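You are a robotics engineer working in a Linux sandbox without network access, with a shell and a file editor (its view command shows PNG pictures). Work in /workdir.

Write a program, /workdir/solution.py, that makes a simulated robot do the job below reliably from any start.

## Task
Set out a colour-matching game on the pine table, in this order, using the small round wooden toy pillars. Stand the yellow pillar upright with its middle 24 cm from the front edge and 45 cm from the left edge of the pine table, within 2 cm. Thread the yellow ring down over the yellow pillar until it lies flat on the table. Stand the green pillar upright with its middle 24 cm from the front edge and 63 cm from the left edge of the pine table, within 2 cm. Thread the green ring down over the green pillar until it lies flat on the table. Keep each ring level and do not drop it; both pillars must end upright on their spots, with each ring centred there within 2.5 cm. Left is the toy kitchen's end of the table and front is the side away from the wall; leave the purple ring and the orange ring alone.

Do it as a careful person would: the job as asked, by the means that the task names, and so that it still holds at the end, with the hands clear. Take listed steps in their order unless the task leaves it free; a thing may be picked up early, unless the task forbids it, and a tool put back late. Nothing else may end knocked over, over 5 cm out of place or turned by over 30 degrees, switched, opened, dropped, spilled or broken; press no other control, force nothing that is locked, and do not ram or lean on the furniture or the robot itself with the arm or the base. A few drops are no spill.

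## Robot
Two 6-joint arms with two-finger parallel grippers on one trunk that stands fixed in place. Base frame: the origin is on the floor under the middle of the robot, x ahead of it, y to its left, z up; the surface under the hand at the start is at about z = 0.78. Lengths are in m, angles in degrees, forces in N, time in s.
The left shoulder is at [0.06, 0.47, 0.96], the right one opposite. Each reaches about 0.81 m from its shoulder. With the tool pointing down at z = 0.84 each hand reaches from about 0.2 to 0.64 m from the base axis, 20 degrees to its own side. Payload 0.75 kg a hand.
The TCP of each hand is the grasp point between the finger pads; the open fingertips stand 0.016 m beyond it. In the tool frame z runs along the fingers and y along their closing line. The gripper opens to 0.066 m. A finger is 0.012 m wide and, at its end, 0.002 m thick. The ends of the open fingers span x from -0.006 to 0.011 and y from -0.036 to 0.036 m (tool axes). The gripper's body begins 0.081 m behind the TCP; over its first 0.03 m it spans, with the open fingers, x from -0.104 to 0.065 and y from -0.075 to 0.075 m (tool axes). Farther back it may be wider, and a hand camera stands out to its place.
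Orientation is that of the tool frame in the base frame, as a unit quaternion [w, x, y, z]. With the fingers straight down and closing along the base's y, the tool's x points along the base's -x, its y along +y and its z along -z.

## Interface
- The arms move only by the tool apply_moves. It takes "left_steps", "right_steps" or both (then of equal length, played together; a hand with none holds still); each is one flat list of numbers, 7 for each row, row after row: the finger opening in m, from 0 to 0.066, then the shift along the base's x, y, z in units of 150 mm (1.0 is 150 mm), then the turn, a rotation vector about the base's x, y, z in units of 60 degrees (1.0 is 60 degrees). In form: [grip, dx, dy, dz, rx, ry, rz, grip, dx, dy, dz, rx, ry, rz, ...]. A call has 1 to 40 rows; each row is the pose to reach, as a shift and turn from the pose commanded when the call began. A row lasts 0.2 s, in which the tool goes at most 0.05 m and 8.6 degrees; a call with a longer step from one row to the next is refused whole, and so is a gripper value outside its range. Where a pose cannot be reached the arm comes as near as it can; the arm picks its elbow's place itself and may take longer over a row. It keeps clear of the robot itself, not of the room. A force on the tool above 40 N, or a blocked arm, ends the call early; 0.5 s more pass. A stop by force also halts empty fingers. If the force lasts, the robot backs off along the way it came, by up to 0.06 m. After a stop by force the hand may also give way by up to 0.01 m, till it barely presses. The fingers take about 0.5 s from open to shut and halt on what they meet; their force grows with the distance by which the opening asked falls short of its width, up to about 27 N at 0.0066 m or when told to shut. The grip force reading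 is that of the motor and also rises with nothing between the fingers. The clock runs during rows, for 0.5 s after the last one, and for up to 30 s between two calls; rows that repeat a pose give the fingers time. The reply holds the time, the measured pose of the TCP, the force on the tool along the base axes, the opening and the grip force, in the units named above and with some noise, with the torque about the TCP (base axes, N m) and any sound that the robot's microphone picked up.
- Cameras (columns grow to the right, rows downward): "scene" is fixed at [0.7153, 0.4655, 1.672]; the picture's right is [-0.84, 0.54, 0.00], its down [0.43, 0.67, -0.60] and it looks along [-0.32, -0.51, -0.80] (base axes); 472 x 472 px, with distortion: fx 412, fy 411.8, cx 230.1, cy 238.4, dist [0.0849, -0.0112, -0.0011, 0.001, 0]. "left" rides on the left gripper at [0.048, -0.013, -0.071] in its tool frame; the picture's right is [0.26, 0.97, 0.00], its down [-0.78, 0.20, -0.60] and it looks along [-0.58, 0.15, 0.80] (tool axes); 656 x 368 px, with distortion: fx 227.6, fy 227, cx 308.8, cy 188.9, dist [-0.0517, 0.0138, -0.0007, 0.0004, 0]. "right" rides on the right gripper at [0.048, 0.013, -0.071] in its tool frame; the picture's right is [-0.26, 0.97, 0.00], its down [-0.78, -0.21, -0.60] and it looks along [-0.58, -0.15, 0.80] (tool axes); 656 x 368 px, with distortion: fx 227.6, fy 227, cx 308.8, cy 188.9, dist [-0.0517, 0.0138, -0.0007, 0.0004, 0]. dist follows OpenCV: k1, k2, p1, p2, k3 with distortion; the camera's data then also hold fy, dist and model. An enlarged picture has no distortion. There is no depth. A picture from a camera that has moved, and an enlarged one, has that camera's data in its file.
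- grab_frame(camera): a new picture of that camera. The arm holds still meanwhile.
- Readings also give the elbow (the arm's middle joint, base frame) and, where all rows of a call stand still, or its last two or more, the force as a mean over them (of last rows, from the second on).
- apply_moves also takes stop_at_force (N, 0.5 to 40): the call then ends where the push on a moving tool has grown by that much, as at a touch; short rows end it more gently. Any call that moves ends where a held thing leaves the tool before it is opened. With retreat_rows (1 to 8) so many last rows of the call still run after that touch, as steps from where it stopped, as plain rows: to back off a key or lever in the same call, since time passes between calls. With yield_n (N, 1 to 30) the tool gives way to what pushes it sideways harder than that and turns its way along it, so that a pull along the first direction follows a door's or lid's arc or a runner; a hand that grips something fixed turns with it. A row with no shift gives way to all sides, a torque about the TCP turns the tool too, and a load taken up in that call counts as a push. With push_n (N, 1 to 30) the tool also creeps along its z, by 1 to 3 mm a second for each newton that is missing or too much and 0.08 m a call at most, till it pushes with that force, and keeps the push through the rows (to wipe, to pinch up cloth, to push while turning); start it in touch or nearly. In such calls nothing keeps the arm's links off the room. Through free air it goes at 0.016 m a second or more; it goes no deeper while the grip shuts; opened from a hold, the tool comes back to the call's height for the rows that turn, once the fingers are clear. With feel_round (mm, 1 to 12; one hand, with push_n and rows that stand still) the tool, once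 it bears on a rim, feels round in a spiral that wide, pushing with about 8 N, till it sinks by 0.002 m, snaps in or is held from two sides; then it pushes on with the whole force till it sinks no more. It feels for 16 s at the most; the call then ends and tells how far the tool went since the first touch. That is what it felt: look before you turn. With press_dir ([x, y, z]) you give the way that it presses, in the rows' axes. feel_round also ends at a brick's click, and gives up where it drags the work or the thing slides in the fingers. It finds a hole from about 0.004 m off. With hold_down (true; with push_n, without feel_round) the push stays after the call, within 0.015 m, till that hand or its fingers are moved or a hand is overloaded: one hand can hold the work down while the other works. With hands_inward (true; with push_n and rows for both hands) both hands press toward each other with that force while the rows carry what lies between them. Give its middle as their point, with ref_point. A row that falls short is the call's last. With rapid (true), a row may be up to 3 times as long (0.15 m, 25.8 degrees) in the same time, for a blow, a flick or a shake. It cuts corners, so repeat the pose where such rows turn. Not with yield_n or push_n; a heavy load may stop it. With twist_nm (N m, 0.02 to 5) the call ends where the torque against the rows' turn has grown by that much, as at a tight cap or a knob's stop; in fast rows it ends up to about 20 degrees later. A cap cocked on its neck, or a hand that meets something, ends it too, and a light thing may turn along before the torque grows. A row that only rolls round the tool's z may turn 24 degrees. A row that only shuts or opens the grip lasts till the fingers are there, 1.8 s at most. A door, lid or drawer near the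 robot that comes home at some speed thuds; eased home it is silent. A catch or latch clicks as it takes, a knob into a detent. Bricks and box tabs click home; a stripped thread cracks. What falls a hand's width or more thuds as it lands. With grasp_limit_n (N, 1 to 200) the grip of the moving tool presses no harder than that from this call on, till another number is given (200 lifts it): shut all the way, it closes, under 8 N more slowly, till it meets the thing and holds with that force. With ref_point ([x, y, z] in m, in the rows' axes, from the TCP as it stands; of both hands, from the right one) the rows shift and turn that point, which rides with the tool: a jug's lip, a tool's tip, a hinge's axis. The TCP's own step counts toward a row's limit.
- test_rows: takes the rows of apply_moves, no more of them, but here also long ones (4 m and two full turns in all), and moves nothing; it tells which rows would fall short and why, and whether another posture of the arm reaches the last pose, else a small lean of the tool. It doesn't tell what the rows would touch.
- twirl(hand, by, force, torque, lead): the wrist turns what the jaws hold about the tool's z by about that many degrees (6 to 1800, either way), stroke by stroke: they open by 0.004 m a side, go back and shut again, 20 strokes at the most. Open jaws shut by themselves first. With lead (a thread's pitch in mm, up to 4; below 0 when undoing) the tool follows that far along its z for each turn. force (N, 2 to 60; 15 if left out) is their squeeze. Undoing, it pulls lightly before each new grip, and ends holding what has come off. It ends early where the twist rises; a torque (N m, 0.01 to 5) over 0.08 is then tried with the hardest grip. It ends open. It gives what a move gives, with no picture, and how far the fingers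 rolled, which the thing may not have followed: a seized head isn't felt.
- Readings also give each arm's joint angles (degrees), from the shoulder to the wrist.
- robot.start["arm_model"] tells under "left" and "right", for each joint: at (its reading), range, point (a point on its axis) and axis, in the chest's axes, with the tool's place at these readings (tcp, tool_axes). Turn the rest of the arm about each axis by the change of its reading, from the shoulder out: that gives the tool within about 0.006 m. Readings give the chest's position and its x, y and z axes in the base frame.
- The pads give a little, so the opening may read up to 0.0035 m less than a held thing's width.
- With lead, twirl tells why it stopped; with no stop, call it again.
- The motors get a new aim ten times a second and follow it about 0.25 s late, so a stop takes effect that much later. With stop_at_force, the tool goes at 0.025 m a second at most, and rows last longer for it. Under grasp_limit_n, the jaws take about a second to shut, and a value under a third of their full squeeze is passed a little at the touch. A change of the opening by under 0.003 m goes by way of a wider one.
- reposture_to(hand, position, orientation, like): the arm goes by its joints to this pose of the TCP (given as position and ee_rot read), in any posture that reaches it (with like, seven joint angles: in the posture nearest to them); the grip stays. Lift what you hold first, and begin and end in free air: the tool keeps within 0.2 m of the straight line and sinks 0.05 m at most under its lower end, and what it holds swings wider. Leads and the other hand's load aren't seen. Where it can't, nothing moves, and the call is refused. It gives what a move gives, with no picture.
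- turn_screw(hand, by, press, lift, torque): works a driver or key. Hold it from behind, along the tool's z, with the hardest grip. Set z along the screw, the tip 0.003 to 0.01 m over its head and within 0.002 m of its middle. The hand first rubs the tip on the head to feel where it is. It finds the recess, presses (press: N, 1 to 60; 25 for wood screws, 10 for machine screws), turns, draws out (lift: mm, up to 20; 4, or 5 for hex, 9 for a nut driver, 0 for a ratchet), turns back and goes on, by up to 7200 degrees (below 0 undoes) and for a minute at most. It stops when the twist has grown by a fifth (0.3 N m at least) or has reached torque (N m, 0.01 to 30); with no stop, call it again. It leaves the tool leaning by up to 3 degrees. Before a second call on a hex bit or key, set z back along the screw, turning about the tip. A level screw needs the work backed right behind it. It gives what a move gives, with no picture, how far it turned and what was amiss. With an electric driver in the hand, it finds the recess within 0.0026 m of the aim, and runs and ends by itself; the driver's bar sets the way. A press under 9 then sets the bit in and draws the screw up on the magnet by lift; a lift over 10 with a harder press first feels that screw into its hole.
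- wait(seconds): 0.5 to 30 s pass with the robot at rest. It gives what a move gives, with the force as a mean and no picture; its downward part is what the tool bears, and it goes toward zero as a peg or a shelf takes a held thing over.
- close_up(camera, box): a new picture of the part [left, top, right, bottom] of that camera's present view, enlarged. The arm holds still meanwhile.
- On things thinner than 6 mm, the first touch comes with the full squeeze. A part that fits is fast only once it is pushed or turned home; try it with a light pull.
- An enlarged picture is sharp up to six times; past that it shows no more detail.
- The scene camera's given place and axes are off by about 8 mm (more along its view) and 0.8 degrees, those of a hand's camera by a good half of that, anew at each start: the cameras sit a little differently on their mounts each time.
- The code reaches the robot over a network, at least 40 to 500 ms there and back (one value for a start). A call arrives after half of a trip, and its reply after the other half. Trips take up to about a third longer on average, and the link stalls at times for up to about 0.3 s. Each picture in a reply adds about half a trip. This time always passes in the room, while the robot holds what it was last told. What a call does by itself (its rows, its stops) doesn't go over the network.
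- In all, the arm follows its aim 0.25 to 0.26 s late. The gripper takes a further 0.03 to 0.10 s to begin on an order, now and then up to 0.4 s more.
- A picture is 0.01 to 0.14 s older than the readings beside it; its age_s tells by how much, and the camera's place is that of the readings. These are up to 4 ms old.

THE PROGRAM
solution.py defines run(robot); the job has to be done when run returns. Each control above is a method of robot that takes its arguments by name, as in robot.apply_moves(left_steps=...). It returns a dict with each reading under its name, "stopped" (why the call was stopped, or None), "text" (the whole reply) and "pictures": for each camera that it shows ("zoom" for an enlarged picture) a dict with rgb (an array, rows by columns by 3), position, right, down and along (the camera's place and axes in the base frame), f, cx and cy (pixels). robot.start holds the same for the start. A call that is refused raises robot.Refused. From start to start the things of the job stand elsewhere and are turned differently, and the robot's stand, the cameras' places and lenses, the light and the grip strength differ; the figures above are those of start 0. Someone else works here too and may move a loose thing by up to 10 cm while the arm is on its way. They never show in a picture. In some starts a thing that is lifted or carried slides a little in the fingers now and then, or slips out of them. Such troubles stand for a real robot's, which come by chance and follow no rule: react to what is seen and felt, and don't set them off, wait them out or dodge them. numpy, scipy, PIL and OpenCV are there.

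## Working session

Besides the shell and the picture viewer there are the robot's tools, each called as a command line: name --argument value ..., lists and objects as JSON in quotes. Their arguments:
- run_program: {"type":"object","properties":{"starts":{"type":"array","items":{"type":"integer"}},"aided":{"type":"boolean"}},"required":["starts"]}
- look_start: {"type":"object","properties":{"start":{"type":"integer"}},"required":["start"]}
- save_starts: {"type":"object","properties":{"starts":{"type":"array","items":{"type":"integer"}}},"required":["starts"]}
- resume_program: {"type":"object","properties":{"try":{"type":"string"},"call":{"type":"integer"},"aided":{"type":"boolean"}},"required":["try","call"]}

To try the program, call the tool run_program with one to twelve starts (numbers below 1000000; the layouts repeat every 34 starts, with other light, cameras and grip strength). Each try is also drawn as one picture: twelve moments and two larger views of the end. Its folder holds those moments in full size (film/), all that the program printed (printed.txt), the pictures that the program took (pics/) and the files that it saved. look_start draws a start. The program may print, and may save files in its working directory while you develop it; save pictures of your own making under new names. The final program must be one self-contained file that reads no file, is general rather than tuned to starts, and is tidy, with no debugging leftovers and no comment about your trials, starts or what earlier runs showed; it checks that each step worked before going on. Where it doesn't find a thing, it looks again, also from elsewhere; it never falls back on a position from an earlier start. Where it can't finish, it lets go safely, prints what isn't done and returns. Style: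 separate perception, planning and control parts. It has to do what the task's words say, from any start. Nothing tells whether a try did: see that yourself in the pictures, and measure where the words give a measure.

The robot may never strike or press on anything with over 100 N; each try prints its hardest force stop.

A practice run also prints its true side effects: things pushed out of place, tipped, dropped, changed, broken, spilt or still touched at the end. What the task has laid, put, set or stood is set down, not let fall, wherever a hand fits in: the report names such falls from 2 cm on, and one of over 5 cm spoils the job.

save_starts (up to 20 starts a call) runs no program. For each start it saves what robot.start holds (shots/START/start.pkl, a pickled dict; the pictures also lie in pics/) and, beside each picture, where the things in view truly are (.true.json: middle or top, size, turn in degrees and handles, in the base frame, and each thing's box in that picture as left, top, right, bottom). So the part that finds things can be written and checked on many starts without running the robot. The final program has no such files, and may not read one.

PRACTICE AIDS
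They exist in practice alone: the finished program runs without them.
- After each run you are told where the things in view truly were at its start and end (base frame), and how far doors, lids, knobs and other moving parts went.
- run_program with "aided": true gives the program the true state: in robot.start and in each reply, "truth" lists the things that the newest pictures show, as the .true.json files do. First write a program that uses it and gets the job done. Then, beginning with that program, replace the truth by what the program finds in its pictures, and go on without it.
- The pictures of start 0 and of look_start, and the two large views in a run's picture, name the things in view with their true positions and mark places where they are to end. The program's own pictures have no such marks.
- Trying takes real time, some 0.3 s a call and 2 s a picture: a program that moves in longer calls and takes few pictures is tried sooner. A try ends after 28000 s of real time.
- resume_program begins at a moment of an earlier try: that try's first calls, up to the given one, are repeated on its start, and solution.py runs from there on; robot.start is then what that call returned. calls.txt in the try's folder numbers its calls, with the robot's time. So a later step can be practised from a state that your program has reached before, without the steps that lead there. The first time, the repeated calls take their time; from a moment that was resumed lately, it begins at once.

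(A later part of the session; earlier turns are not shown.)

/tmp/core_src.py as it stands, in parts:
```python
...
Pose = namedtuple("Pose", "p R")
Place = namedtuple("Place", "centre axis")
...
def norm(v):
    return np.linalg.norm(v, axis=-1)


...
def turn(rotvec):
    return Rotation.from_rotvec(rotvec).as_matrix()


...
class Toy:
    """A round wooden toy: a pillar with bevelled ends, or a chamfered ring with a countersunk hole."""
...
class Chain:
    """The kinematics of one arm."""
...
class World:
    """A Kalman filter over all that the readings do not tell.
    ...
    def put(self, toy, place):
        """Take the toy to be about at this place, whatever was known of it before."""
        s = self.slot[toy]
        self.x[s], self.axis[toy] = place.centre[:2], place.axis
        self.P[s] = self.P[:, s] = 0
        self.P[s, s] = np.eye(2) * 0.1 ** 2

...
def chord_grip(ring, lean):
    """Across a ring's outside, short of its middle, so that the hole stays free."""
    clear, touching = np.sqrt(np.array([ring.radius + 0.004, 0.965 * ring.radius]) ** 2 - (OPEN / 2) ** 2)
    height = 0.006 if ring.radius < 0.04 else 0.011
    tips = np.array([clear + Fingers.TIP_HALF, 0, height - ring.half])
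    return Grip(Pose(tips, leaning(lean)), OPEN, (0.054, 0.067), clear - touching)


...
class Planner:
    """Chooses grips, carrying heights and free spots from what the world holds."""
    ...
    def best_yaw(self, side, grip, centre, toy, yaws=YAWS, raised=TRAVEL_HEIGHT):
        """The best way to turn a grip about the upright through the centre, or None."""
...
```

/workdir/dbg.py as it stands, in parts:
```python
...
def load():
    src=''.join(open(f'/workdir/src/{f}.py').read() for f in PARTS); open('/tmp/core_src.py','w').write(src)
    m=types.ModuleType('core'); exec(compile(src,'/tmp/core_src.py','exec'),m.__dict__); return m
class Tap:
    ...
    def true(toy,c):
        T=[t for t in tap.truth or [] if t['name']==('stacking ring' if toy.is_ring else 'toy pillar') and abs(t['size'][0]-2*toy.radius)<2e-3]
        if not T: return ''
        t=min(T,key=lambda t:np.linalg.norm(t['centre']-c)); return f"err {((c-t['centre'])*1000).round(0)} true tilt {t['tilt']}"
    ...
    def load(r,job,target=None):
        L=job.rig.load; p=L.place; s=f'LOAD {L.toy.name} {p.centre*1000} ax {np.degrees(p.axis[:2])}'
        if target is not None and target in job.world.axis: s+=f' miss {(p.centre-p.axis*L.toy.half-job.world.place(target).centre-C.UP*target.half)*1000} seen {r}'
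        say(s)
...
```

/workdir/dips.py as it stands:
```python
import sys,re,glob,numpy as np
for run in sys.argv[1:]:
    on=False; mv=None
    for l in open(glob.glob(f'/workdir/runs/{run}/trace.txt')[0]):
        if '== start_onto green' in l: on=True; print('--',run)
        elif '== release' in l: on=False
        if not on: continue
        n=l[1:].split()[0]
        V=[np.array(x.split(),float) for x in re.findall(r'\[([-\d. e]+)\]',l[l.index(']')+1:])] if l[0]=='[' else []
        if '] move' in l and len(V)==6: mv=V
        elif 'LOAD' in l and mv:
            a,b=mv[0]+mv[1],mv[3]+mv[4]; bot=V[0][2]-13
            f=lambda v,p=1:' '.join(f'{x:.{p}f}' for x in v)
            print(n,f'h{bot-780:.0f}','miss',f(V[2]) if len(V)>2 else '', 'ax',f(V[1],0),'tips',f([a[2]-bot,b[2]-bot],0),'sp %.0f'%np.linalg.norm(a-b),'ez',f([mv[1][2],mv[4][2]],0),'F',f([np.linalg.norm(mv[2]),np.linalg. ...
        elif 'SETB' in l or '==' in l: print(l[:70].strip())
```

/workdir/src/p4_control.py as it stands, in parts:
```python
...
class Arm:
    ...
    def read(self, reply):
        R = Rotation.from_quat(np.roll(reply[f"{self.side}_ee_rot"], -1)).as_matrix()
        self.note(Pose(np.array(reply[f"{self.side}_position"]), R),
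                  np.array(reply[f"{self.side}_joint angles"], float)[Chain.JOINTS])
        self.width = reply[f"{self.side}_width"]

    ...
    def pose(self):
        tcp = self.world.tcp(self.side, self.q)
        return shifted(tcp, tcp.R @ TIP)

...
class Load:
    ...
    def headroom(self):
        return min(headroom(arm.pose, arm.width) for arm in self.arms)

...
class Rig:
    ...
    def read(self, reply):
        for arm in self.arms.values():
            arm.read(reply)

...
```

```bash
cd /workdir; cat src/p1_perception.py
```

```text
# ---------------------------------------------------------------------------------------------
# Perception
# ---------------------------------------------------------------------------------------------

DBG = {}
NEAR = 0.015  # how far from its known place a toy is sought first

Sighting = namedtuple("Sighting", "centre axis covariance hue sharp")


def sight_lines(points, eye):
    """Points along the way from each of the points toward the eye."""
    steps = np.r_[0.001, np.arange(0.002, 0.13, 0.003)]
    return points[:, None] + unit(eye - points)[:, None] * steps[:, None]


class Fingers(namedtuple("Fingers", "width")):
    """Two wedge-shaped fingers, described from the middle of their tips."""

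    TIP_HALF, TIP_THICK = 0.005, 0.0016
    FRONT, BACK, INNER, OUTER = 0.348, 0.193, 0.096, 0.453  # slopes of the four faces

    def hides(self, pose, points, eye, margin):
        x, y, z = np.moveaxis((sight_lines(points, eye) - pose.p) @ pose.R, -1, 0)
        y = np.abs(y) - self.width / 2
        return ((z < margin) & (x > -self.TIP_HALF + self.FRONT * z - margin)
                & (x < self.TIP_HALF - self.BACK * z + margin) & (y > -self.INNER * z - margin)
                & (y < self.TIP_THICK - self.OUTER * z + margin)).any(1)

    def edges(self):
        """Points on the edges of both fingertips, and the edges' directions there."""
        points, along = [], []
        for side in (1, -1):
            front = np.array([-self.TIP_HALF, side * self.width / 2, 0])
            back = front + [2 * self.TIP_HALF, side * self.TIP_THICK, 0]
            for start, run in ((front, np.array([2 * self.TIP_HALF, 0, 0])),
                               (front, 0.025 * np.array([-self.FRONT, side * self.INNER, -1])),
                               (back, 0.025 * np.array([self.BACK, side * self.OUTER, -1]))):
                points.append(start + np.linspace(0.1, 0.9, 12)[:, None] * run)
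                along.append(np.tile(unit(run), (12, 1)))
        return np.concatenate(points), np.concatenate(along)

    def hull(self):
        """Points on the fingers and on the underside of the hand's body."""
        points = [[x, side * (self.width / 2 + y), -h]
                  for h in np.arange(0, 0.08, 0.012) for side in (1, -1)
                  for x in (-self.TIP_HALF - self.FRONT * h, 0, self.TIP_HALF + self.BACK * h)
                  for y in (self.INNER * h, self.TIP_THICK + self.OUTER * h)]
        for xs, half, h in (((-0.02, 0.035), 0.075, 0.091), ((0.035, 0.068), 0.03, 0.084),
                            ((0.035, 0.068), 0.03, 0.12), ((-0.108, -0.03), 0.025, 0.111)):
            points += [[x, y, -h] for x in np.linspace(*xs, 4) for y in np.linspace(-half, half, 7)]
        return np.array(points)


class Toy:
    """A round wooden toy: a pillar with bevelled ends, or a chamfered ring with a countersunk hole."""

    BEVEL, CHAMFER, COUNTERSINK = 0.001, 0.008, 0.004
    HUES = {"yellow": (38.0, 72.0, 6.0), "green": (80.0, 165.0, 30.0)}  # from, to, full contrast

    def __init__(self, colour, kind, radius, height):
        self.name = f"{colour} {kind}"
        self.colour, self.is_ring = colour, kind == "ring"
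        self.radius, self.half = radius, height / 2
        circles = [(radius - self.BEVEL / 2, self.half - self.BEVEL / 2)]
        if self.is_ring:
            circles = [(radius, self.half - self.CHAMFER), (radius - self.CHAMFER, self.half),
                       (BORE + self.COUNTERSINK, self.half), (BORE, self.half - self.COUNTERSINK)]
        self.circles = [(r, side * z) for r, z in circles for side in (1, -1)]

    def resting_height(self, axis):
        return self.half if abs(axis[2]) > 0.7 else self.radius

    def hides(self, place, points, eye, margin=-1e-4):
        """Which of the points this toy, grown by the margin, hides from the eye."""
        d = sight_lines(points, eye) - place.centre
        z = d @ place.axis
        r = norm(d - z[..., None] * place.axis)
        depth = self.half - np.abs(z)
        inside = (depth > -margin) & (r < self.radius + margin)
        inside &= r < self.radius + margin + depth - (self.CHAMFER if self.is_ring else self.BEVEL)
        if self.is_ring:
            inside &= r > BORE - margin + np.maximum(0, self.COUNTERSINK - depth)
        return inside.any(1)

    def edges(self, place, eye):
        """Points on the edges that the eye sees, and the edges' directions there."""
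        centre, axis = place
        to_eye = eye - centre - axis * ((eye - centre) @ axis)
        a = unit(to_eye + 1e-9)
        b = np.cross(axis, a)
        phi = np.linspace(0, 2 * np.pi, 48 if self.is_ring else 72, endpoint=False)[:, None]
        radial, tangent = np.cos(phi) * a + np.sin(phi) * b, np.cos(phi) * b - np.sin(phi) * a
        circles, facing = self.circles, np.copysign(1, (eye - centre) @ axis)
        if not self.is_ring:  # the far end's bevel is out of sight
            circles = [circles[int(facing < 0)], (self.radius, facing * (self.BEVEL - self.half))]
        points = [centre + r * radial + z * axis for r, z in circles]
        along = [tangent] * len(points)
        if not self.is_ring and norm(to_eye) > 1.2 * self.radius:
            cos = self.radius / norm(to_eye)
            heights = np.linspace(-0.94, 0.94, 20)[:, None] * self.half
            for sin in (np.sqrt(1 - cos ** 2), -np.sqrt(1 - cos ** 2)):
                points.append(centre + self.radius * (cos * a + sin * b) + heights * axis)
                along.append(np.tile(axis, (len(heights), 1)))
        points, along = np.concatenate(points), np.concatenate(along)
        seen = ~self.hides(place, points, eye)
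        return points[seen], along[seen]

    def outline(self, centres, axis, eye):
        """For each centre, points round the toy's silhouette and their outward directions."""
        sight = unit(centres - eye)[:, None]
        across = unit(np.cross(axis, sight))
        away = np.cross(across, axis)
        phi = np.radians(np.arange(11.25, 360, 22.5))
        level = np.sign(np.cos(phi))
        if not self.is_ring:
            phi = np.r_[phi, np.radians([90] * 4 + [270] * 4)]
            level = np.r_[level, [-0.6, -0.2, 0.2, 0.6] * 2]
        radial = np.cos(phi)[:, None] * away + np.sin(phi)[:, None] * across
        rise = (-np.sign(sight @ axis) * level)[..., None] * axis
        rim = self.radius * radial + self.circles[0][1] * rise
        outward = unit(np.cross(np.cross(axis, radial), centres[:, None] + rim - eye))
        outward *= np.sign((outward * rim).sum(-1, keepdims=True))
        if self.is_ring:
            chamfer = self.CHAMFER * (rise - radial)
            rim += chamfer * ((chamfer * outward).sum(-1, keepdims=True) > 0)
        return centres[:, None] + rim, outward


class View:
    """One picture, with the lens and the pose of the camera that took it."""

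    def __init__(self, picture, pose):
        self.pose = pose
        self.rgb = cv2.GaussianBlur(picture["rgb"].astype(np.float32), (0, 0), 0.8)
        self.focal = np.array([picture["f"], picture.get("fy", picture["f"])], float)
        self.middle = np.array([picture["cx"], picture["cy"]], float)
        self.dist = np.array(picture.get("dist", np.zeros(5)), float)

    def project(self, points):
        d = (points - self.pose.p) @ self.pose.R
        x, y = (d[..., i] / np.maximum(d[..., 2], 1e-3) for i in (0, 1))
        k1, k2, p1, p2, _ = self.dist
        r2 = np.minimum(x * x + y * y, 5)
        k = 1 + k1 * r2 + k2 * r2 * r2
        return self.middle + self.focal * np.stack(
            [x * k + 2 * p1 * x * y + p2 * (r2 + 2 * x * x),
             y * k + 2 * p2 * x * y + p1 * (r2 + 2 * y * y)], -1)

    def shows(self, pixels):
        return ((pixels > 2) & (pixels < np.array(self.rgb.shape[1::-1]) - 3)).all(-1)

    def colours(self, pixels):
        count = pixels.size // 2
        block = np.resize(pixels.astype(np.float32), (count // 1000 + 1, 1000, 2))
        found = cv2.remap(self.rgb, block, None, cv2.INTER_LINEAR, borderMode=cv2.BORDER_REPLICATE)
        return found.reshape(-1, 3)[:count].reshape(*pixels.shape[:-1], 3)

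    def normals(self, points, along):
        t = unit(self.project(points + 1e-4 * along) - self.project(points))
        return np.c_[-t[:, 1], t[:, 0]]

    def pixel_size(self, point):
        return (point - self.pose.p) @ self.pose.R[:, 2] / self.focal[0]


def pose_of(picture):
    return Pose(np.array(picture["position"]),
                nearest_rotation([picture["right"], picture["down"], picture["along"]]))


def hue_of(rgb):
    r, g, b = np.moveaxis(rgb, -1, 0)
    return np.degrees(np.arctan2(np.sqrt(3) * (g - b), 2 * r - g - b))


def is_robot(rgb):
    """The robot is dark and without colour."""
    return (np.ptp(rgb, axis=-1) < 0.3 * rgb.max(-1) + 10) & (rgb.max(-1) < 120)


def woodiness(rgb):
    """High on the pine, lit or shaded, and low on the floor, the robot and most other things."""
    r, g, b = np.moveaxis(rgb, -1, 0)
    return (np.minimum(g, 2 * r - g) - b) / (rgb.max(-1) + 10)


def outline_scores(view, toy, centres, axis, covers, least):
    """For each centre, the share of the toy's outline that has its hue inside and another outside.

    covers are the (thing, place)s in the way; an outline of which less than the share least is in
    sight scores less.
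    """
    (low, high, contrast), gap = Toy.HUES[toy.colour], 0.003
    points, outward = toy.outline(centres, axis, view.pose.p)
    inward = 0 if toy.is_ring else 0.12 * (centres[:, None] - points)  # away from a pillar's corners
    pixels = [view.project(points - gap * outward + inward), view.project(points + gap * outward)]
    inner, outer = (view.colours(p) for p in pixels)
    usable = view.shows(pixels[0]) & view.shows(pixels[1]) & ~is_robot(inner) & ~is_robot(outer)
    for other, place in covers:
        usable &= ~other.hides(place, points[len(points) // 2], view.pose.p, gap)
    hue = hue_of(inner)
    step = hue - hue_of(outer)
    step = np.where(step < -25, -step, step)
    match = (hue > low) & (hue < high) & (np.ptp(inner, axis=-1) > 20)
    return (np.clip(step / contrast, 0, 1) * match * usable).mean(1) / np.maximum(usable.mean(1), least)


def least_share(span):
    """A toy that is sought far and wide must be in plain sight."""
    return 0.75 if span > NEAR else 0.25


def level_grid(span, pitch):
    ticks = np.arange(-span, span + 1e-6, pitch)
    return np.stack(np.meshgrid(ticks, ticks, [0.0]), -1).reshape(-1, 3)


def likely_centres(view, toy, guess, span, covers):
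    """The best few centres on a level grid round the guessed place."""
    grid = guess.centre + level_grid(span, 0.003)
    if span > NEAR:
        low, high, _ = Toy.HUES[toy.colour]
        probes = (UP * toy.half + np.outer([1, -1], heading(0)) * (BORE + toy.radius) / 2) * toy.is_ring
        pixels = view.project(grid + probes[:, None])
        hue = hue_of(view.colours(pixels))
        from_above = unit(view.pose.p - grid)[:, 2] > 0.6
        grid, covers = grid[from_above & ((hue > low) & (hue < high) & view.shows(pixels)).any(0)], ()
    if not len(grid):
        return []
    scores = np.concatenate([outline_scores(view, toy, part, guess.axis, covers, least_share(span))
                             for part in np.array_split(grid, len(grid) // 5000 + 1)])
    found = []
    while len(found) < 3 and scores.max() > 0.45:
        near = norm(grid - grid[scores.argmax()])
        best = (near < 0.008) & (scores > scores.max() - 0.03)
        found.append((scores.max(), Place(grid[best].mean(0), guess.axis)))
        scores[near < 0.03] = 0
    return found


def find_edges(view, pixels, normals, reach):
    """The offset along each normal to the colour edge near by, its strength, and the colours passed."""
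    offsets = np.arange(-reach - 1.5, reach + 1.51, 0.5)
    scan = pixels[:, None] + normals[:, None] * offsets[:, None]
    colours = view.colours(scan)
    slope, offsets = norm(colours[:, 4:] - colours[:, :-4]), offsets[3:-3]
    before, at, after = slope[:, :-2], slope[:, 1:-1], slope[:, 2:]
    peaks = at * (at >= before) * (at >= after)
    pick = np.arange(len(scan)), (peaks * np.exp(-0.8 * (offsets / reach) ** 2)).argmax(1)
    bend = np.minimum(before[pick] - 2 * at[pick] + after[pick], -1e-3)
    offset = offsets[pick[1]] + 0.25 * np.clip((before[pick] - after[pick]) / bend, -1, 1)
    return offset, peaks[pick] * view.shows(scan).all(1), colours


def fit_rigid(view, points, pivot, normals, targets, weights, scale, prior):
    """Robust least squares for the shift and the turn about the pivot that put points on edges.

    prior is (stiffness, offset): the step is also drawn toward cancelling that offset.
    Returns the step, its information matrix and the points' remaining errors in pixels.
    """
    stiffness, offset = prior
    step = np.zeros(6)
    for _ in range(4):
        arms = (points - pivot) @ turn(step[3:]).T
        moved = pivot + step[:3] + arms
        pixels = view.project(moved)
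        errors = ((pixels - targets) * normals).sum(1)
        slopes = np.stack([((view.project(moved + d) - pixels) * normals).sum(1)
                           for d in 1e-5 * np.eye(3)], 1) / 1e-5
        jacobian = np.c_[slopes, np.cross(arms, slopes)]
        weighted = jacobian.T * weights / (1 + (errors / scale) ** 2)
        information = weighted @ jacobian + stiffness
        step -= np.linalg.solve(information, weighted @ errors + stiffness @ (step + offset))
    return step, information, errors


def visible_edges(view, toy, place, covers):
    points, along = toy.edges(place, view.pose.p)
    for other, at in covers:
        free = ~other.hides(at, points, view.pose.p, 0.0015)
        points, along = points[free], along[free]
    return points, along


def best_shift(view, points, along, shifts, gap):
    """The shift that lays the points best on edges in the picture, whatever their colours."""
    pixels = view.project(points + shifts[:, None])
    across = max(1, gap / view.pixel_size(points.mean(0))) * view.normals(points, along)
    step = norm(view.colours(pixels + across) - view.colours(pixels - across))
    return shifts[(step / (step + 40) * view.shows(pixels)).sum(1).argmax()]


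def fit_toy(view, toy, guess, covers, least, loose):
    """Refine a toy's place on its edges. A loose toy may be far from its guessed tilt and height."""
    centre, axis = guess
    size = view.pixel_size(centre)
    tilt, rise = (0.3, 0.02) if loose else (0.06, 0.008)
    for grade in (7, 6, 5) * loose + (4, 4, 3, 2, 1.5, 1.5):
        reach = round(grade * max(1, 0.0006 / size))
        points, along = visible_edges(view, toy, Place(centre, axis), covers)
        if len(points) < 16:
            return None
        pixels, normals = view.project(points), view.normals(points, along)
        offsets, strength, colours = find_edges(view, pixels, normals, reach)
        weights = np.minimum(strength / 30, 1) ** 2 * (strength > 5) * ~is_robot(colours).any(1)
        strayed = np.r_[centre - guess.centre, np.cross(guess.axis, axis)]
        stiffness = np.diag(1 / np.array([0.05, 0.05, rise, tilt, tilt, tilt]) ** 2)
        stiffness[3:, 3:] += 1e7 * np.outer(axis, axis)  # a spin about the axis means nothing
        problem = centre, normals, pixels + normals * offsets[:, None], weights, reach / 4, (stiffness, strayed)
        step, information, errors = fit_rigid(view, points, *problem)
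        centre, axis = centre + step[:3], turn(step[3:]) @ axis
    support = ((np.abs(errors) < max(0.8, 0.0006 / size)) & (weights > 0)).sum()
    if support < max(70 if toy.is_ring else 16, 0.62 * (weights > 0).sum()):
        return None
    low, high, _ = Toy.HUES[toy.colour]
    if not low - 15 < np.median(hue_of(view.colours(view.project(0.8 * points + 0.2 * centre)))) < high - 6:
        return None
    to_place = np.eye(6)
    to_place[3:, 3:] = np.cross(np.eye(3), axis).T
    noise = max(0.3, 0.0001 / size) ** 2 * support / 6
    # Blur and facets make a toy look a little wider or slimmer, and with that nearer or farther.
    radial = unit(np.cross(axis, np.cross(points - centre, axis)))
    doubt = 0.00012 if toy.is_ring else 0.0003
    swell = 10 * (fit_rigid(view, points + 0.1 * doubt * radial, *problem)[0] - step)
    covariance = to_place @ (noise * np.linalg.inv(information) + np.outer(swell, swell)) @ to_place.T
    covariance += np.diag([0.0002] * 3 + [0.003] * 3) ** 2
    hue = outline_scores(view, toy, centre[None], axis, covers, least)[0]
    sharp = ((np.abs(errors) < max(0.6, 0.0003 / size)) & (weights > 0.1)).mean()
    DBG[tuple(centre)] = (support, (weights > 0).sum(), len(points))
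    return Sighting(centre, axis, covariance, hue, sharp)


def find_toy(view, toy, guesses, span, covers=(), loose=False):
    """The toy as seen within the span of one of the guessed places, or None.

    Far and wide a toy is known by its hue. Near its known place sharp edges will do as well, since
    glare and shade can wash the hue out.
    """
    candidates = [c for guess in guesses for c in likely_centres(view, toy, guess, span, covers)]
    places = [place for _, place in sorted(candidates, key=lambda c: -c[0])[:4]]
    for guess in guesses if span <= NEAR else ():
        points, along = visible_edges(view, toy, guess, covers)
        if len(points) >= 16 and view.shows(view.project(points)).mean() > 0.5:
            shift = best_shift(view, points, along, level_grid(span, 0.001), 0.0007)
            places += [guess, guess._replace(centre=guess.centre + shift)]
    fits = filter(None, [fit_toy(view, toy, place, covers, least_share(span), loose) for place in places])
    if span > NEAR:
        fits = [fit for fit in fits if fit.hue > 0.8]
    else:
        fits = [fit for fit in fits
                if (fit.hue > 0.55 or fit.sharp > 0.5) and norm(fit.centre - guesses[0].centre) < 1.5 * NEAR]
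    return max(fits, key=lambda fit: fit.hue + 2 * fit.sharp, default=None)


def find_table_edge(view, origin, outward, is_clear):
    """Two points on the table's edge that runs near the origin, or None.

    Scan lines cross the expected edge; each gives the innermost place where the pine ends,
    and the straight line that most of these places share is the edge.
    """
    along = np.cross(UP, outward)
    spots, depths = np.arange(-0.45, 0.45, 0.006), np.arange(-0.16, 0.20, 0.001)
    grid = origin + spots[:, None, None] * along + depths[:, None] * outward
    pixels = view.project(grid)
    colours = view.colours(pixels)
    sharp, broad = (np.roll(colours, -n, 1) - np.roll(colours, n, 1) for n in (2, 6))
    step = norm(sharp - broad / 3)
    wood = cv2.blur(woodiness(colours), (7, 1))
    inner, outer = cv2.dilate(wood, np.ones((1, 80)), anchor=(79, 0)), np.roll(wood, -6, 1)
    usable = cv2.erode((view.shows(pixels) & is_clear(grid)).astype(np.uint8), np.ones((1, 19))) > 0
    ends = usable & (inner > 0.3) & (outer < np.minimum(inner - 0.12, 0.38))
    pine_beyond = np.cumsum(((wood > 0.45) & usable)[:, ::-1], 1)[:, ::-1]
    ends &= np.roll(pine_beyond, -6, 1) < 8
    ends &= (step > 14) & (step >= cv2.dilate(step, np.ones((1, 13))))
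    ends[:, :22] = ends[:, -10:] = False
    lines = ends.any(1)
    s, d = spots[lines], depths[ends.argmax(1)[lines]]
    best = np.zeros(len(s), bool)
    for slope in np.arange(-0.15, 0.151, 0.01) if len(s) else ():
        together = np.abs(np.subtract.outer(d - slope * s, d - slope * s)) < 0.002
        best = max(best, together[together.sum(1).argmax()], key=np.sum)
    if best.sum() < 15:
        return None
    line, ends = np.polyfit(s[best], d[best], 1), np.percentile(s[best], [10, 90])
    return origin + ends[:, None] * along + np.polyval(line, ends)[:, None] * outward


def fit_camera_mount(view, width):
    """The camera's true pose in the tool's frame, from a view of the fingertips, or None."""
    points, along = Fingers(width).edges()
    points = points + TIP
    normals = view.normals(points, along)
    ticks = np.arange(-0.016, 0.0161, 0.001)
    shifts = np.stack(np.meshgrid(ticks, ticks, ticks[::3]), -1).reshape(-1, 3) @ view.pose.R.T
    shift, R = best_shift(view, points, along, shifts, 0.0007), np.eye(3)
    stiffness = np.diag([1e2] * 3 + [4e4] * 3)
    for reach in (14, 8, 4, 3):
        moved = TIP + shift + (points - TIP) @ R.T
        pixels = view.project(moved)
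        offsets, strength, _ = find_edges(view, pixels, normals, reach)
        step, _, errors = fit_rigid(view, moved, TIP + shift, normals,
                                    pixels + normals * offsets[:, None], strength > 25,
                                    reach / 3, (stiffness, np.r_[shift, rotvec_of(R)]))
        shift, R = shift + step[:3], turn(step[3:]) @ R
    if ((np.abs(errors) < 1) & (strength > 25)).reshape(2, -1).sum(1).min() < 16:
        return None
    return Pose(TIP + R.T @ (view.pose.p - TIP - shift), R.T @ view.pose.R)
```

```bash
cd /workdir; cat > build.sh <<'EOF'
# builds the final one-file program
python3 - <<'PY'
parts='p0_head p1_perception p2_estimation p3_planning p4_control p5_job'.split()
s='\n\n\n'.join(open(f'/workdir/src/{p}.py').read().strip('\n') for p in parts)+'\n'
s=''.join(l for l in s.splitlines(True) if 'DBG' not in l)
open('/workdir/final.py','w').write(s)
compile(s,'final','exec'); print(len(s.splitlines()),'lines; longest',max(map(len,s.splitlines())))
PY
EOF
sh build.sh; cat > q1.py <<'EOF'
import dbg,pickle,glob,numpy as np
C=dbg.load()
seen=set()
for n in range(34):
    st=pickle.load(open(f'shots/{n}/start.pkl','rb'))
    import json
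    T=json.load(open(glob.glob(f'shots/{n}/pics/*scene.true.json')[0]))
    T=T if isinstance(T,list) else T.get('things',T)
    tab=[t for t in T if t['name']=='pine table'][0]
    ch={s:C.Chain(st,s) for s in ('left','right')}
    print(n,np.round(tab['top'],3),ch['left'].shoulder.round(3),ch['right'].shoulder.round(3))
EOF
python3 q1.py 2>&1 | head -40
```

```text
1685 lines; longest 121
0 [ 0.5 -0.2  0.8] [0.1 0.5 1. ] [ 0.1 -0.5  1. ]
1 [ 0.5 -0.2  0.8] [0.1 0.5 1. ] [ 0.1 -0.5  1. ]
2 [ 0.5 -0.2  0.8] [0.1 0.5 1. ] [ 0.1 -0.5  1. ]
3 [ 0.5 -0.2  0.8] [0.1 0.5 1. ] [ 0.1 -0.5  1. ]
4 [ 0.5 -0.3  0.8] [0.1 0.5 1. ] [ 0.1 -0.5  1. ]
5 [ 0.5 -0.3  0.8] [0.1 0.5 1. ] [ 0.1 -0.5  1. ]
6 [ 0.4 -0.2  0.8] [0.1 0.5 1. ] [ 0.1 -0.5  1. ]
7 [ 0.4 -0.2  0.8] [0.1 0.5 1. ] [ 0.1 -0.5  1. ]
8 [ 0.5 -0.2  0.8] [0.1 0.5 1. ] [ 0.1 -0.5  1. ]
9 [ 0.5 -0.2  0.8] [0.1 0.5 1. ] [ 0.1 -0.5  1. ]
10 [ 0.5 -0.3  0.8] [0.1 0.5 1. ] [ 0.1 -0.5  1. ]
11 [ 0.5 -0.2  0.8] [0.1 0.5 1. ] [ 0.1 -0.5  1. ]
12 [ 0.5 -0.2  0.8] [0.1 0.5 1. ] [ 0.1 -0.5  1. ]
13 [ 0.4 -0.2  0.8] [0.1 0.5 1. ] [ 0.1 -0.5  1. ]
14 [ 0.5 -0.3  0.8] [0.1 0.5 1. ] [ 0.1 -0.5  1. ]
15 [ 0.5 -0.2  0.8] [0.1 0.5 1. ] [ 0.1 -0.5  1. ]
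16 [ 0.5 -0.3  0.8] [0.1 0.5 1. ] [ 0.1 -0.5  1. ]
17 [ 0.5 -0.2  0.8] [0.1 0.5 1. ] [ 0.1 -0.5  1. ]
18 [ 0.4 -0.2  0.8] [0.1 0.5 1. ] [ 0.1 -0.5  1. ]
19 [ 0.4 -0.3  0.8] [0.1 0.5 1. ] [ 0.1 -0.5  1. ]
20 [ 0.5 -0.2  0.8] [0.1 0.5 1. ] [ 0.1 -0.5  1. ]
21 [ 0.4 -0.3  0.8] [0.1 0.5 1. ] [ 0.1 -0.5  1. ]
22 [ 0.4 -0.2  0.8] [0.1 0.5 1. ] [ 0.1 -0.5  1. ]
23 [ 0.4 -0.3  0.8] [0.1 0.5 1. ] [ 0.1 -0.5  1. ]
24 [ 0.5 -0.3  0.8] [0.1 0.5 1. ] [ 0.1 -0.5  1. ]
25 [ 0.4 -0.2  0.8] [0.1 0.5 1. ] [ 0.1 -0.5  1. ]
26 [ 0.5 -0.2  0.8] [0.1 0.5 1. ] [ 0.1 -0.5  1. ]
27 [ 0.5 -0.2  0.8] [0.1 0.5 1. ] [ 0.1 -0.5  1. ]
28 [ 0.5 -0.2  0.8] [0.1 0.5 1. ] [ 0.1 -0.5  1. ]
29 [ 0.5 -0.2  0.8] [0.1 0.5 1. ] [ 0.1 -0.5  1. ]
30 [ 0.4 -0.2  0.8] [0.1 0.5 1. ] [ 0.1 -0.5  1. ]
31 [ 0.5 -0.2  0.8] [0.1 0.5 1. ] [ 0.1 -0.5  1. ]
32 [ 0.5 -0.2  0.8] [0.1 0.5 1. ] [ 0.1 -0.5  1. ]
33 [ 0.5 -0.2  0.8] [0.1 0.5 1. ] [ 0.1 -0.5  1. ]
```

```bash
cd /workdir; cat > q1.py <<'EOF'
import dbg,pickle,glob,numpy as np,json
C=dbg.load()
np.set_printoptions(precision=3)
for n in range(34):
    st=pickle.load(open(f'shots/{n}/start.pkl','rb'))
    T=json.load(open(glob.glob(f'shots/{n}/pics/*scene.true.json')[0]))
    T=T if isinstance(T,list) else T.get('things',T)
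    tab=[t for t in T if t['name']=='pine table'][0]
    ch={s:C.Chain(st,s) for s in ('left','right')}
    toys=[(t['name'][:1]+'%d'%(t['size'][0]*1000),np.round(np.array(t['centre'][:2])*100).astype(int).tolist()) for t in T if t['name'] in('stacking ring','toy pillar')]
    print(n,np.round(tab['top'][:2],3),ch['left'].shoulder.round(3) if n<3 else '',' '.join(f'{a}:{b[0]},{b[1]}' for a,b in toys))
EOF
python3 q1.py 2>&1 | head -40; python3 dips.py 031_start4 031_start10 | cut -c1-100
```

```text
0 [ 0.47  -0.245] [0.06 0.47 0.96] t30:38,8 s70:39,24 t30:40,3 s98:37,-9
1 [ 0.47  -0.245] [0.06 0.47 0.96] t30:28,6 s70:30,22 t30:27,1 s98:38,-19
2 [ 0.47  -0.195] [0.06 0.47 0.96] t30:37,15 s70:43,36 t30:37,5 s98:47,-12
3 [ 0.47  -0.245]  t30:37,14 s70:35,28 t30:38,2 s98:37,-16
4 [ 0.47  -0.295]  t30:35,4 s70:32,26 t30:34,-3 s98:28,-14
5 [ 0.47  -0.295]  t30:40,2 s70:28,22 t30:41,-5 s98:48,-24
6 [ 0.42  -0.195]  t30:26,15 s70:35,34 t30:25,5 s98:37,-11
7 [ 0.42  -0.245]  t30:27,12 s70:28,36 t30:28,3 s98:34,-26 s84:69,44
8 [ 0.47  -0.195]  t30:38,14 s70:51,29 t30:38,5 s98:36,-18
9 [ 0.47  -0.245]  t30:36,7 s70:35,22 t30:36,2 s98:31,-17
10 [ 0.47  -0.295]  t30:38,7 s70:33,19 t30:37,-2 s98:33,-20
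11 [ 0.47  -0.245]  t30:36,11 s70:34,25 t30:37,2 s98:33,-21
12 [ 0.47  -0.245]  t30:27,12 s70:34,13 t30:27,3 s98:37,-21
13 [ 0.42  -0.245]  t30:30,11 s70:42,21 t30:31,0 s98:29,-19
14 [ 0.47  -0.295]  t30:38,4 s70:35,19 t30:36,-3 s98:35,-18
15 [ 0.47  -0.245]  t30:28,8 s70:37,32 t30:30,0 s98:37,-21
16 [ 0.47  -0.295]  t30:36,6 s70:33,16 t30:36,-6 s98:34,-30
17 [ 0.47  -0.245]  t30:35,9 s70:39,38 t30:36,-1 s98:38,-20
18 [ 0.42  -0.245]  t30:33,14 s70:26,27 t30:32,0 s98:39,-24
19 [ 0.42  -0.295]  t30:29,2 s70:35,24 t30:29,-6 s98:27,-27
20 [ 0.47  -0.245]  t30:30,8 s70:36,38 t30:29,-1 s98:34,-14
21 [ 0.42  -0.295]  t30:32,8 s70:24,18 t30:33,-1 s98:29,-26
22 [ 0.42  -0.245]  t30:32,10 s70:43,30 t30:33,-1 s98:34,-25
23 [ 0.42  -0.295]  t30:31,8 s70:37,28 t30:30,-4 s98:31,-25 s84:69,40
24 [ 0.47  -0.295]  t30:39,4 s70:49,21 t30:38,-1 s98:29,-17
25 [ 0.42  -0.245]  t30:33,9 s70:39,23 t30:32,1 s98:24,-13
26 [ 0.47  -0.245]  t30:26,11 s70:43,20 t30:27,3 s98:34,-9
27 [ 0.47  -0.245]  t30:36,14 s70:43,24 t30:36,3 s98:32,-8
28 [ 0.47  -0.245]  t30:28,9 s70:39,25 t30:29,1 s98:35,-9
29 [ 0.47  -0.195]  t30:38,13 s70:44,35 t30:37,7 s98:46,-16
30 [ 0.42  -0.195]  t30:31,14 s70:26,25 t30:32,8 s98:27,-15
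31 [ 0.47  -0.245]  t30:39,8 s70:42,31 t30:37,1 s98:40,-19
32 [ 0.47  -0.195]  t30:36,18 s70:40,43 t30:36,4 s98:38,-21
33 [ 0.47  -0.245]  t30:28,10 s70:28,28 t30:27,3 s98:37,-10
-- 031_start4
[152 t252] == start_onto green pillar
155 h77 miss  ax -0 0 tips 9 9 sp 73 ez 2 1 F 11 13 
[156 t260] SETBACK a move was cut short (stopped in row 10 (left hand)
159 h74 miss 8.3 -4.5 14.2 ax -0 -0 tips 10 10 sp 75 ez 6 2 F 6 12 
162 h79 miss 1.4 -0.9 19.8 ax 5 -23 tips 22 -4 sp 73 ez 28 0 F 28 16 
165 h74 miss 5.6 -2.8 14.5 ax -1 8 tips 4 15 sp 75 ez 7 13 F 8 26 
168 h75 miss 6.4 -1.9 15.0 ax -3 4 tips 6 13 sp 74 ez 8 14 F 27 24 
171 h74 miss 0.7 -2.2 13.8 ax 3 -13 tips 17 2 sp 73 ez 17 2 F 25 12 
174 h68 miss 1.8 0.0 8.4 ax 2 -2 tips 11 9 sp 74 ez 8 2 F 6 26 
177 h69 miss 1.7 -1.1 9.0 ax -1 1 tips 8 11 sp 74 ez 4 5 F 7 27 
180 h65 miss -0.8 -1.6 4.8 ax -0 -0 tips 9 11 sp 74 ez 1 1 F 12 11 
183 h61 miss 1.0 -2.3 0.8 ax 1 -7 tips 12 6 sp 74 ez 9 1 F 7 21 
186 h68 miss -0.3 2.3 8.1 ax 3 -7 tips 11 6 sp 74 ez 8 -0 F 21 26 
189 h66 miss 3.1 -1.9 6.3 ax -0 2 tips 6 12 sp 75 ez 2 3 F 26 24 
192 h65 miss 0.3 -0.8 5.1 ax -2 5 tips 3 13 sp 74 ez -3 4 F 24 26 
195 h66 miss 1.0 -0.6 5.6 ax -0 -2 tips 7 10 sp 74 ez 2 1 F 14 24 
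198 h62 miss 1.6 -0.1 1.5 ax -0 0 tips 6 10 sp 74 ez 6 6 F 8 18 
201 h66 miss -0.0 1.1 6.0 ax -0 0 tips 4 11 sp 74 ez -0 3 F 23 25 
204 h62 miss 0.9 -0.7 2.0 ax 1 -1 tips 5 6 sp 74 ez 7 4 F 16 12 
207 h64 miss -0.1 -3.0 3.5 ax 0 -2 tips 5 4 sp 74 ez -1 -2 F 15 24 
210 h64 miss 0.3 -1.3 4.1 ax 2 -6 tips 8 2 sp 74 ez 4 -4 F 21 25 
213 h64 miss 1.5 2.3 4.5 ax -0 4 tips 3 9 sp 75 ez -1 3 F 6 17 
216 h66 miss 1.5 -2.8 6.3 ax -0 -2 tips 5 4 sp 74 ez 2 1 F 7 24 
219 h64 miss -1.3 -0.3 4.1 ax 1 -3 tips 6 4 sp 74 ez 3 -2 F 19 22 
222 h62 miss 0.6 -0.0 2.1 ax -0 1 tips 4 5 sp 74 ez 7 7 F 9 23 
225 h64 miss -0.8 -0.7 3.8 ax -0 1 tips 3 5 sp 74 ez -3 -0 F 10 11 
228 h61 miss 0.2 -0.6 1.2 ax -1 3 tips 3 4 sp 74 ez 5 6 F 7 13 
231 h64 miss -0.8 -0.2 4.1 ax -1 1 tips 4 2 sp 74 ez -1 0 F 19 26 
234 h62 miss 1.1 -1.4 2.3 ax -0 -1 tips 7 1 sp 74 ez 9 7 F 9 22 
237 h64 miss -0.1 -1.2 3.8 ax 0 -0 tips 5 1 sp 74 ez -1 -0 F 15 24 
240 h62 miss 0.7 -1.1 2.1 ax 2 -2 tips 7 -1 sp 74 ez 9 5 F 9 14 
243 h68 miss -1.9 -1.3 8.2 ax 2 1 tips 3 -1 sp 73 ez 2 3 F 18 27 
246 h65 miss -0.7 -0.2 5.3 ax 0 -0 tips 3 -2 sp 74 ez 2 1 F 9 26 
249 h62 miss -0.2 -1.3 2.5 ax 1 2 tips -1 -2 sp 73 ez 5 7 F 8 11 
252 h65 miss -0.7 0.1 4.8 ax -1 -1 tips -1 -5 sp 72 ez -2 -0 F 17 26 
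255 h62 miss -0.5 -0.8 1.6 ax -2 4 tips -2 -4 sp 73 ez 6 7 F 16 16 
258 h63 miss -1.1 -0.7 3.4 ax -1 0 tips -2 -6 sp 72 ez -3 1 F 11 17 
261 h64 miss -1.0 -0.9 4.5 ax -0 0 tips -2 -6 sp 72 ez -0 1 F 10 21 
264 h62 miss 2.3 0.6 2.1 ax 0 1 tips -0 -7 sp 72 ez 7 7 F 15 21 
267 h63 miss 1.0 -1.3 3.2 ax 0 -1 tips -1 -8 sp 72 ez -2 -1 F 14 27 
270 h64 miss 0.9 -2.4 4.5 ax 1 -2 tips -1 -9 sp 72 ez 2 -1 F 13 21 
273 h66 miss 1.6 -1.4 5.9 ax 1 -2 tips -2 -9 sp 72 ez 3 1 F 18 16 
276 h64 miss -1.0 -1.9 4.2 ax 1 -2 tips -1 -9 sp 71 ez 2 -1 F 3 17 
279 h56 miss 1.0 -0.4 -3.7 ax -6 4 tips -4 -8 sp 71 ez -0 1 F 7 17 
[279 t399] == lower
282 h40 miss  ax 0 -4 tips 4 -12 sp 72 ez 5 0 F 11 23 
285 h23 miss  ax 1 -3 tips 3 -12 sp 72 ez 3 -0 F 23 20 
[285 t407] SETBACK the left arm cannot reach
[285 t407] == let_go
[286 t410] == lower
[286 t410] SETBACK the left arm cannot reach
-- 031_start10
[107 t129] == start_onto green pillar
110 h77 miss  ax 1 1 tips 13 11 sp 73 ez 2 2 F 11 12 
113 h73 miss 3.2 -1.8 12.9 ax -0 1 tips 13 10 sp 75 ez 0 1 F 16 23 
116 h64 miss 1.5 0.3 4.4 ax 0 -0 tips 12 12 sp 75 ez 0 0 F 20 8 
119 h61 miss 1.5 0.5 0.6 ax 1 -0 tips 12 10 sp 75 ez 6 5 F 10 15 
122 h64 miss 0.2 -0.2 4.3 ax 0 -1 tips 12 9 sp 73 ez 1 -1 F 24 24 
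125 h60 miss 0.7 0.6 0.3 ax -0 -0 tips 12 10 sp 73 ez 5 5 F 8 13 
128 h64 miss 0.1 0.4 4.3 ax 0 -1 tips 12 9 sp 73 ez 1 -0 F 11 12 
131 h60 miss 0.9 0.5 0.3 ax -0 -0 tips 12 9 sp 73 ez 5 5 F 8 11 
134 h65 miss 0.5 -0.8 5.4 ax 1 -4 tips 14 7 sp 72 ez 4 -1 F 8 11 
137 h56 miss -0.9 0.4 -3.9 ax 1 -1 tips 12 8 sp 72 ez 2 -1 F 15 8 
[137 t153] == lower
140 h40 miss  ax 1 -2 tips 14 7 sp 73 ez 2 1 F 7 10 
143 h23 miss  ax 1 -2 tips 14 7 sp 74 ez 2 0 F 5 9 
146 h7 miss  ax 1 -2 tips 14 7 sp 74 ez 3 1 F 5 9 
```

```bash
cd /workdir; cat > q2.py <<'EOF'
import dbg,pickle,glob,numpy as np,json
C=dbg.load()
np.set_printoptions(precision=3)
st=pickle.load(open(f'shots/4/start.pkl','rb'))
ring=C.Toy('green','ring',.0487,.026); pil=C.Toy('green','pillar',.01475,.06); yr=C.Toy('yellow','ring',.0348,.026); yp=C.Toy('yellow','pillar',.01475,.06)
w=C.World({s:C.Chain(st,s) for s in ('left','right')},[ring,pil,yr,yp]); P=C.Planner(w)
for gx,gy in ((.48,-.11),(.48,-.06)):
  w.put(pil,C.Place(np.array([gx,gy,0]),C.UP)); w.put(yr,C.Place(np.array([gx,gy+.18,0]),C.UP)); w.put(yp,C.Place(np.array([gx,gy+.18,0]),C.UP))
  for side in ('left','right'):
    print(gx,gy,side)
    for lean in (30,38,46):
        g=C.chord_grip(ring,lean); s=''
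        for yaw in np.arange(-45,46,15)+(90 if side=='left' else -90):
            R=C.turn(C.UP*np.radians(yaw)); c=np.array([gx,gy,.793]); pose=C.Pose(c+R@g.pose.p,R@g.pose.R)
            o=P.best_yaw(side,g,c,ring,[yaw])
            wr=lambda p:C.norm(p.p-.216*p.R[:,2]-w.chains[side].shoulder)
            s+=f' {yaw}: r{wr(pose):.3f} c{o.cost if o else np.nan:.1f} |'
        print(' ',lean,f'head {C.headroom(pose,.066)*1000:.0f}',s)
EOF
python3 q2.py
```

```text
0.48 -0.11 left
  30 head 9  45: r0.708 cnan | 60: r0.668 cnan | 75: r0.630 cnan | 90: r0.598 cnan | 105: r0.575 c1.9 | 120: r0.563 c0.9 | 135: r0.565 c0.9 |
  38 head 8  45: r0.710 cnan | 60: r0.663 cnan | 75: r0.619 cnan | 90: r0.580 cnan | 105: r0.552 cnan | 120: r0.538 c1.6 | 135: r0.540 c0.9 |
  46 head 7  45: r0.713 cnan | 60: r0.660 cnan | 75: r0.610 cnan | 90: r0.566 cnan | 105: r0.533 cnan | 120: r0.516 cnan | 135: r0.518 cnan |
0.48 -0.11 right
  30 head 9  -135: r0.400 cnan | -120: r0.411 c1.6 | -105: r0.435 c0.6 | -90: r0.468 c0.5 | -75: r0.506 c0.8 | -60: r0.547 c1.7 | -45: r0.586 cnan |
  38 head 8  -135: r0.375 cnan | -120: r0.389 cnan | -105: r0.418 c0.7 | -90: r0.457 c0.5 | -75: r0.502 c0.8 | -60: r0.549 c1.9 | -45: r0.594 cnan |
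  46 head 7  -135: r0.353 cnan | -120: r0.370 cnan | -105: r0.404 c0.5 | -90: r0.449 c0.5 | -75: r0.501 c0.9 | -60: r0.553 c2.5 | -45: r0.603 cnan |
0.48 -0.06 left
  30 head 9  45: r0.676 cnan | 60: r0.636 cnan | 75: r0.597 cnan | 90: r0.564 c1.4 | 105: r0.538 c0.6 | 120: r0.524 c0.4 | 135: r0.524 c0.4 |
  38 head 8  45: r0.679 cnan | 60: r0.632 cnan | 75: r0.587 cnan | 90: r0.547 cnan | 105: r0.517 cnan | 120: r0.500 cnan | 135: r0.499 cnan |
  46 head 7  45: r0.683 cnan | 60: r0.631 cnan | 75: r0.579 cnan | 90: r0.533 cnan | 105: r0.498 cnan | 120: r0.478 cnan | 135: r0.477 cnan |
0.48 -0.06 right
  30 head 9  -135: r0.433 cnan | -120: r0.441 c1.4 | -105: r0.462 c0.5 | -90: r0.492 c0.4 | -75: r0.529 c0.8 | -60: r0.569 c2.3 | -45: r0.609 cnan |
  38 head 8  -135: r0.408 cnan | -120: r0.417 cnan | -105: r0.443 c0.8 | -90: r0.479 c0.4 | -75: r0.523 c0.8 | -60: r0.570 c2.6 | -45: r0.616 cnan |
  46 head 7  -135: r0.386 cnan | -120: r0.397 cnan | -105: r0.427 c0.7 | -90: r0.469 c0.4 | -75: r0.519 c0.8 | -60: r0.572 c3.2 | -45: r0.623 cnan |
```

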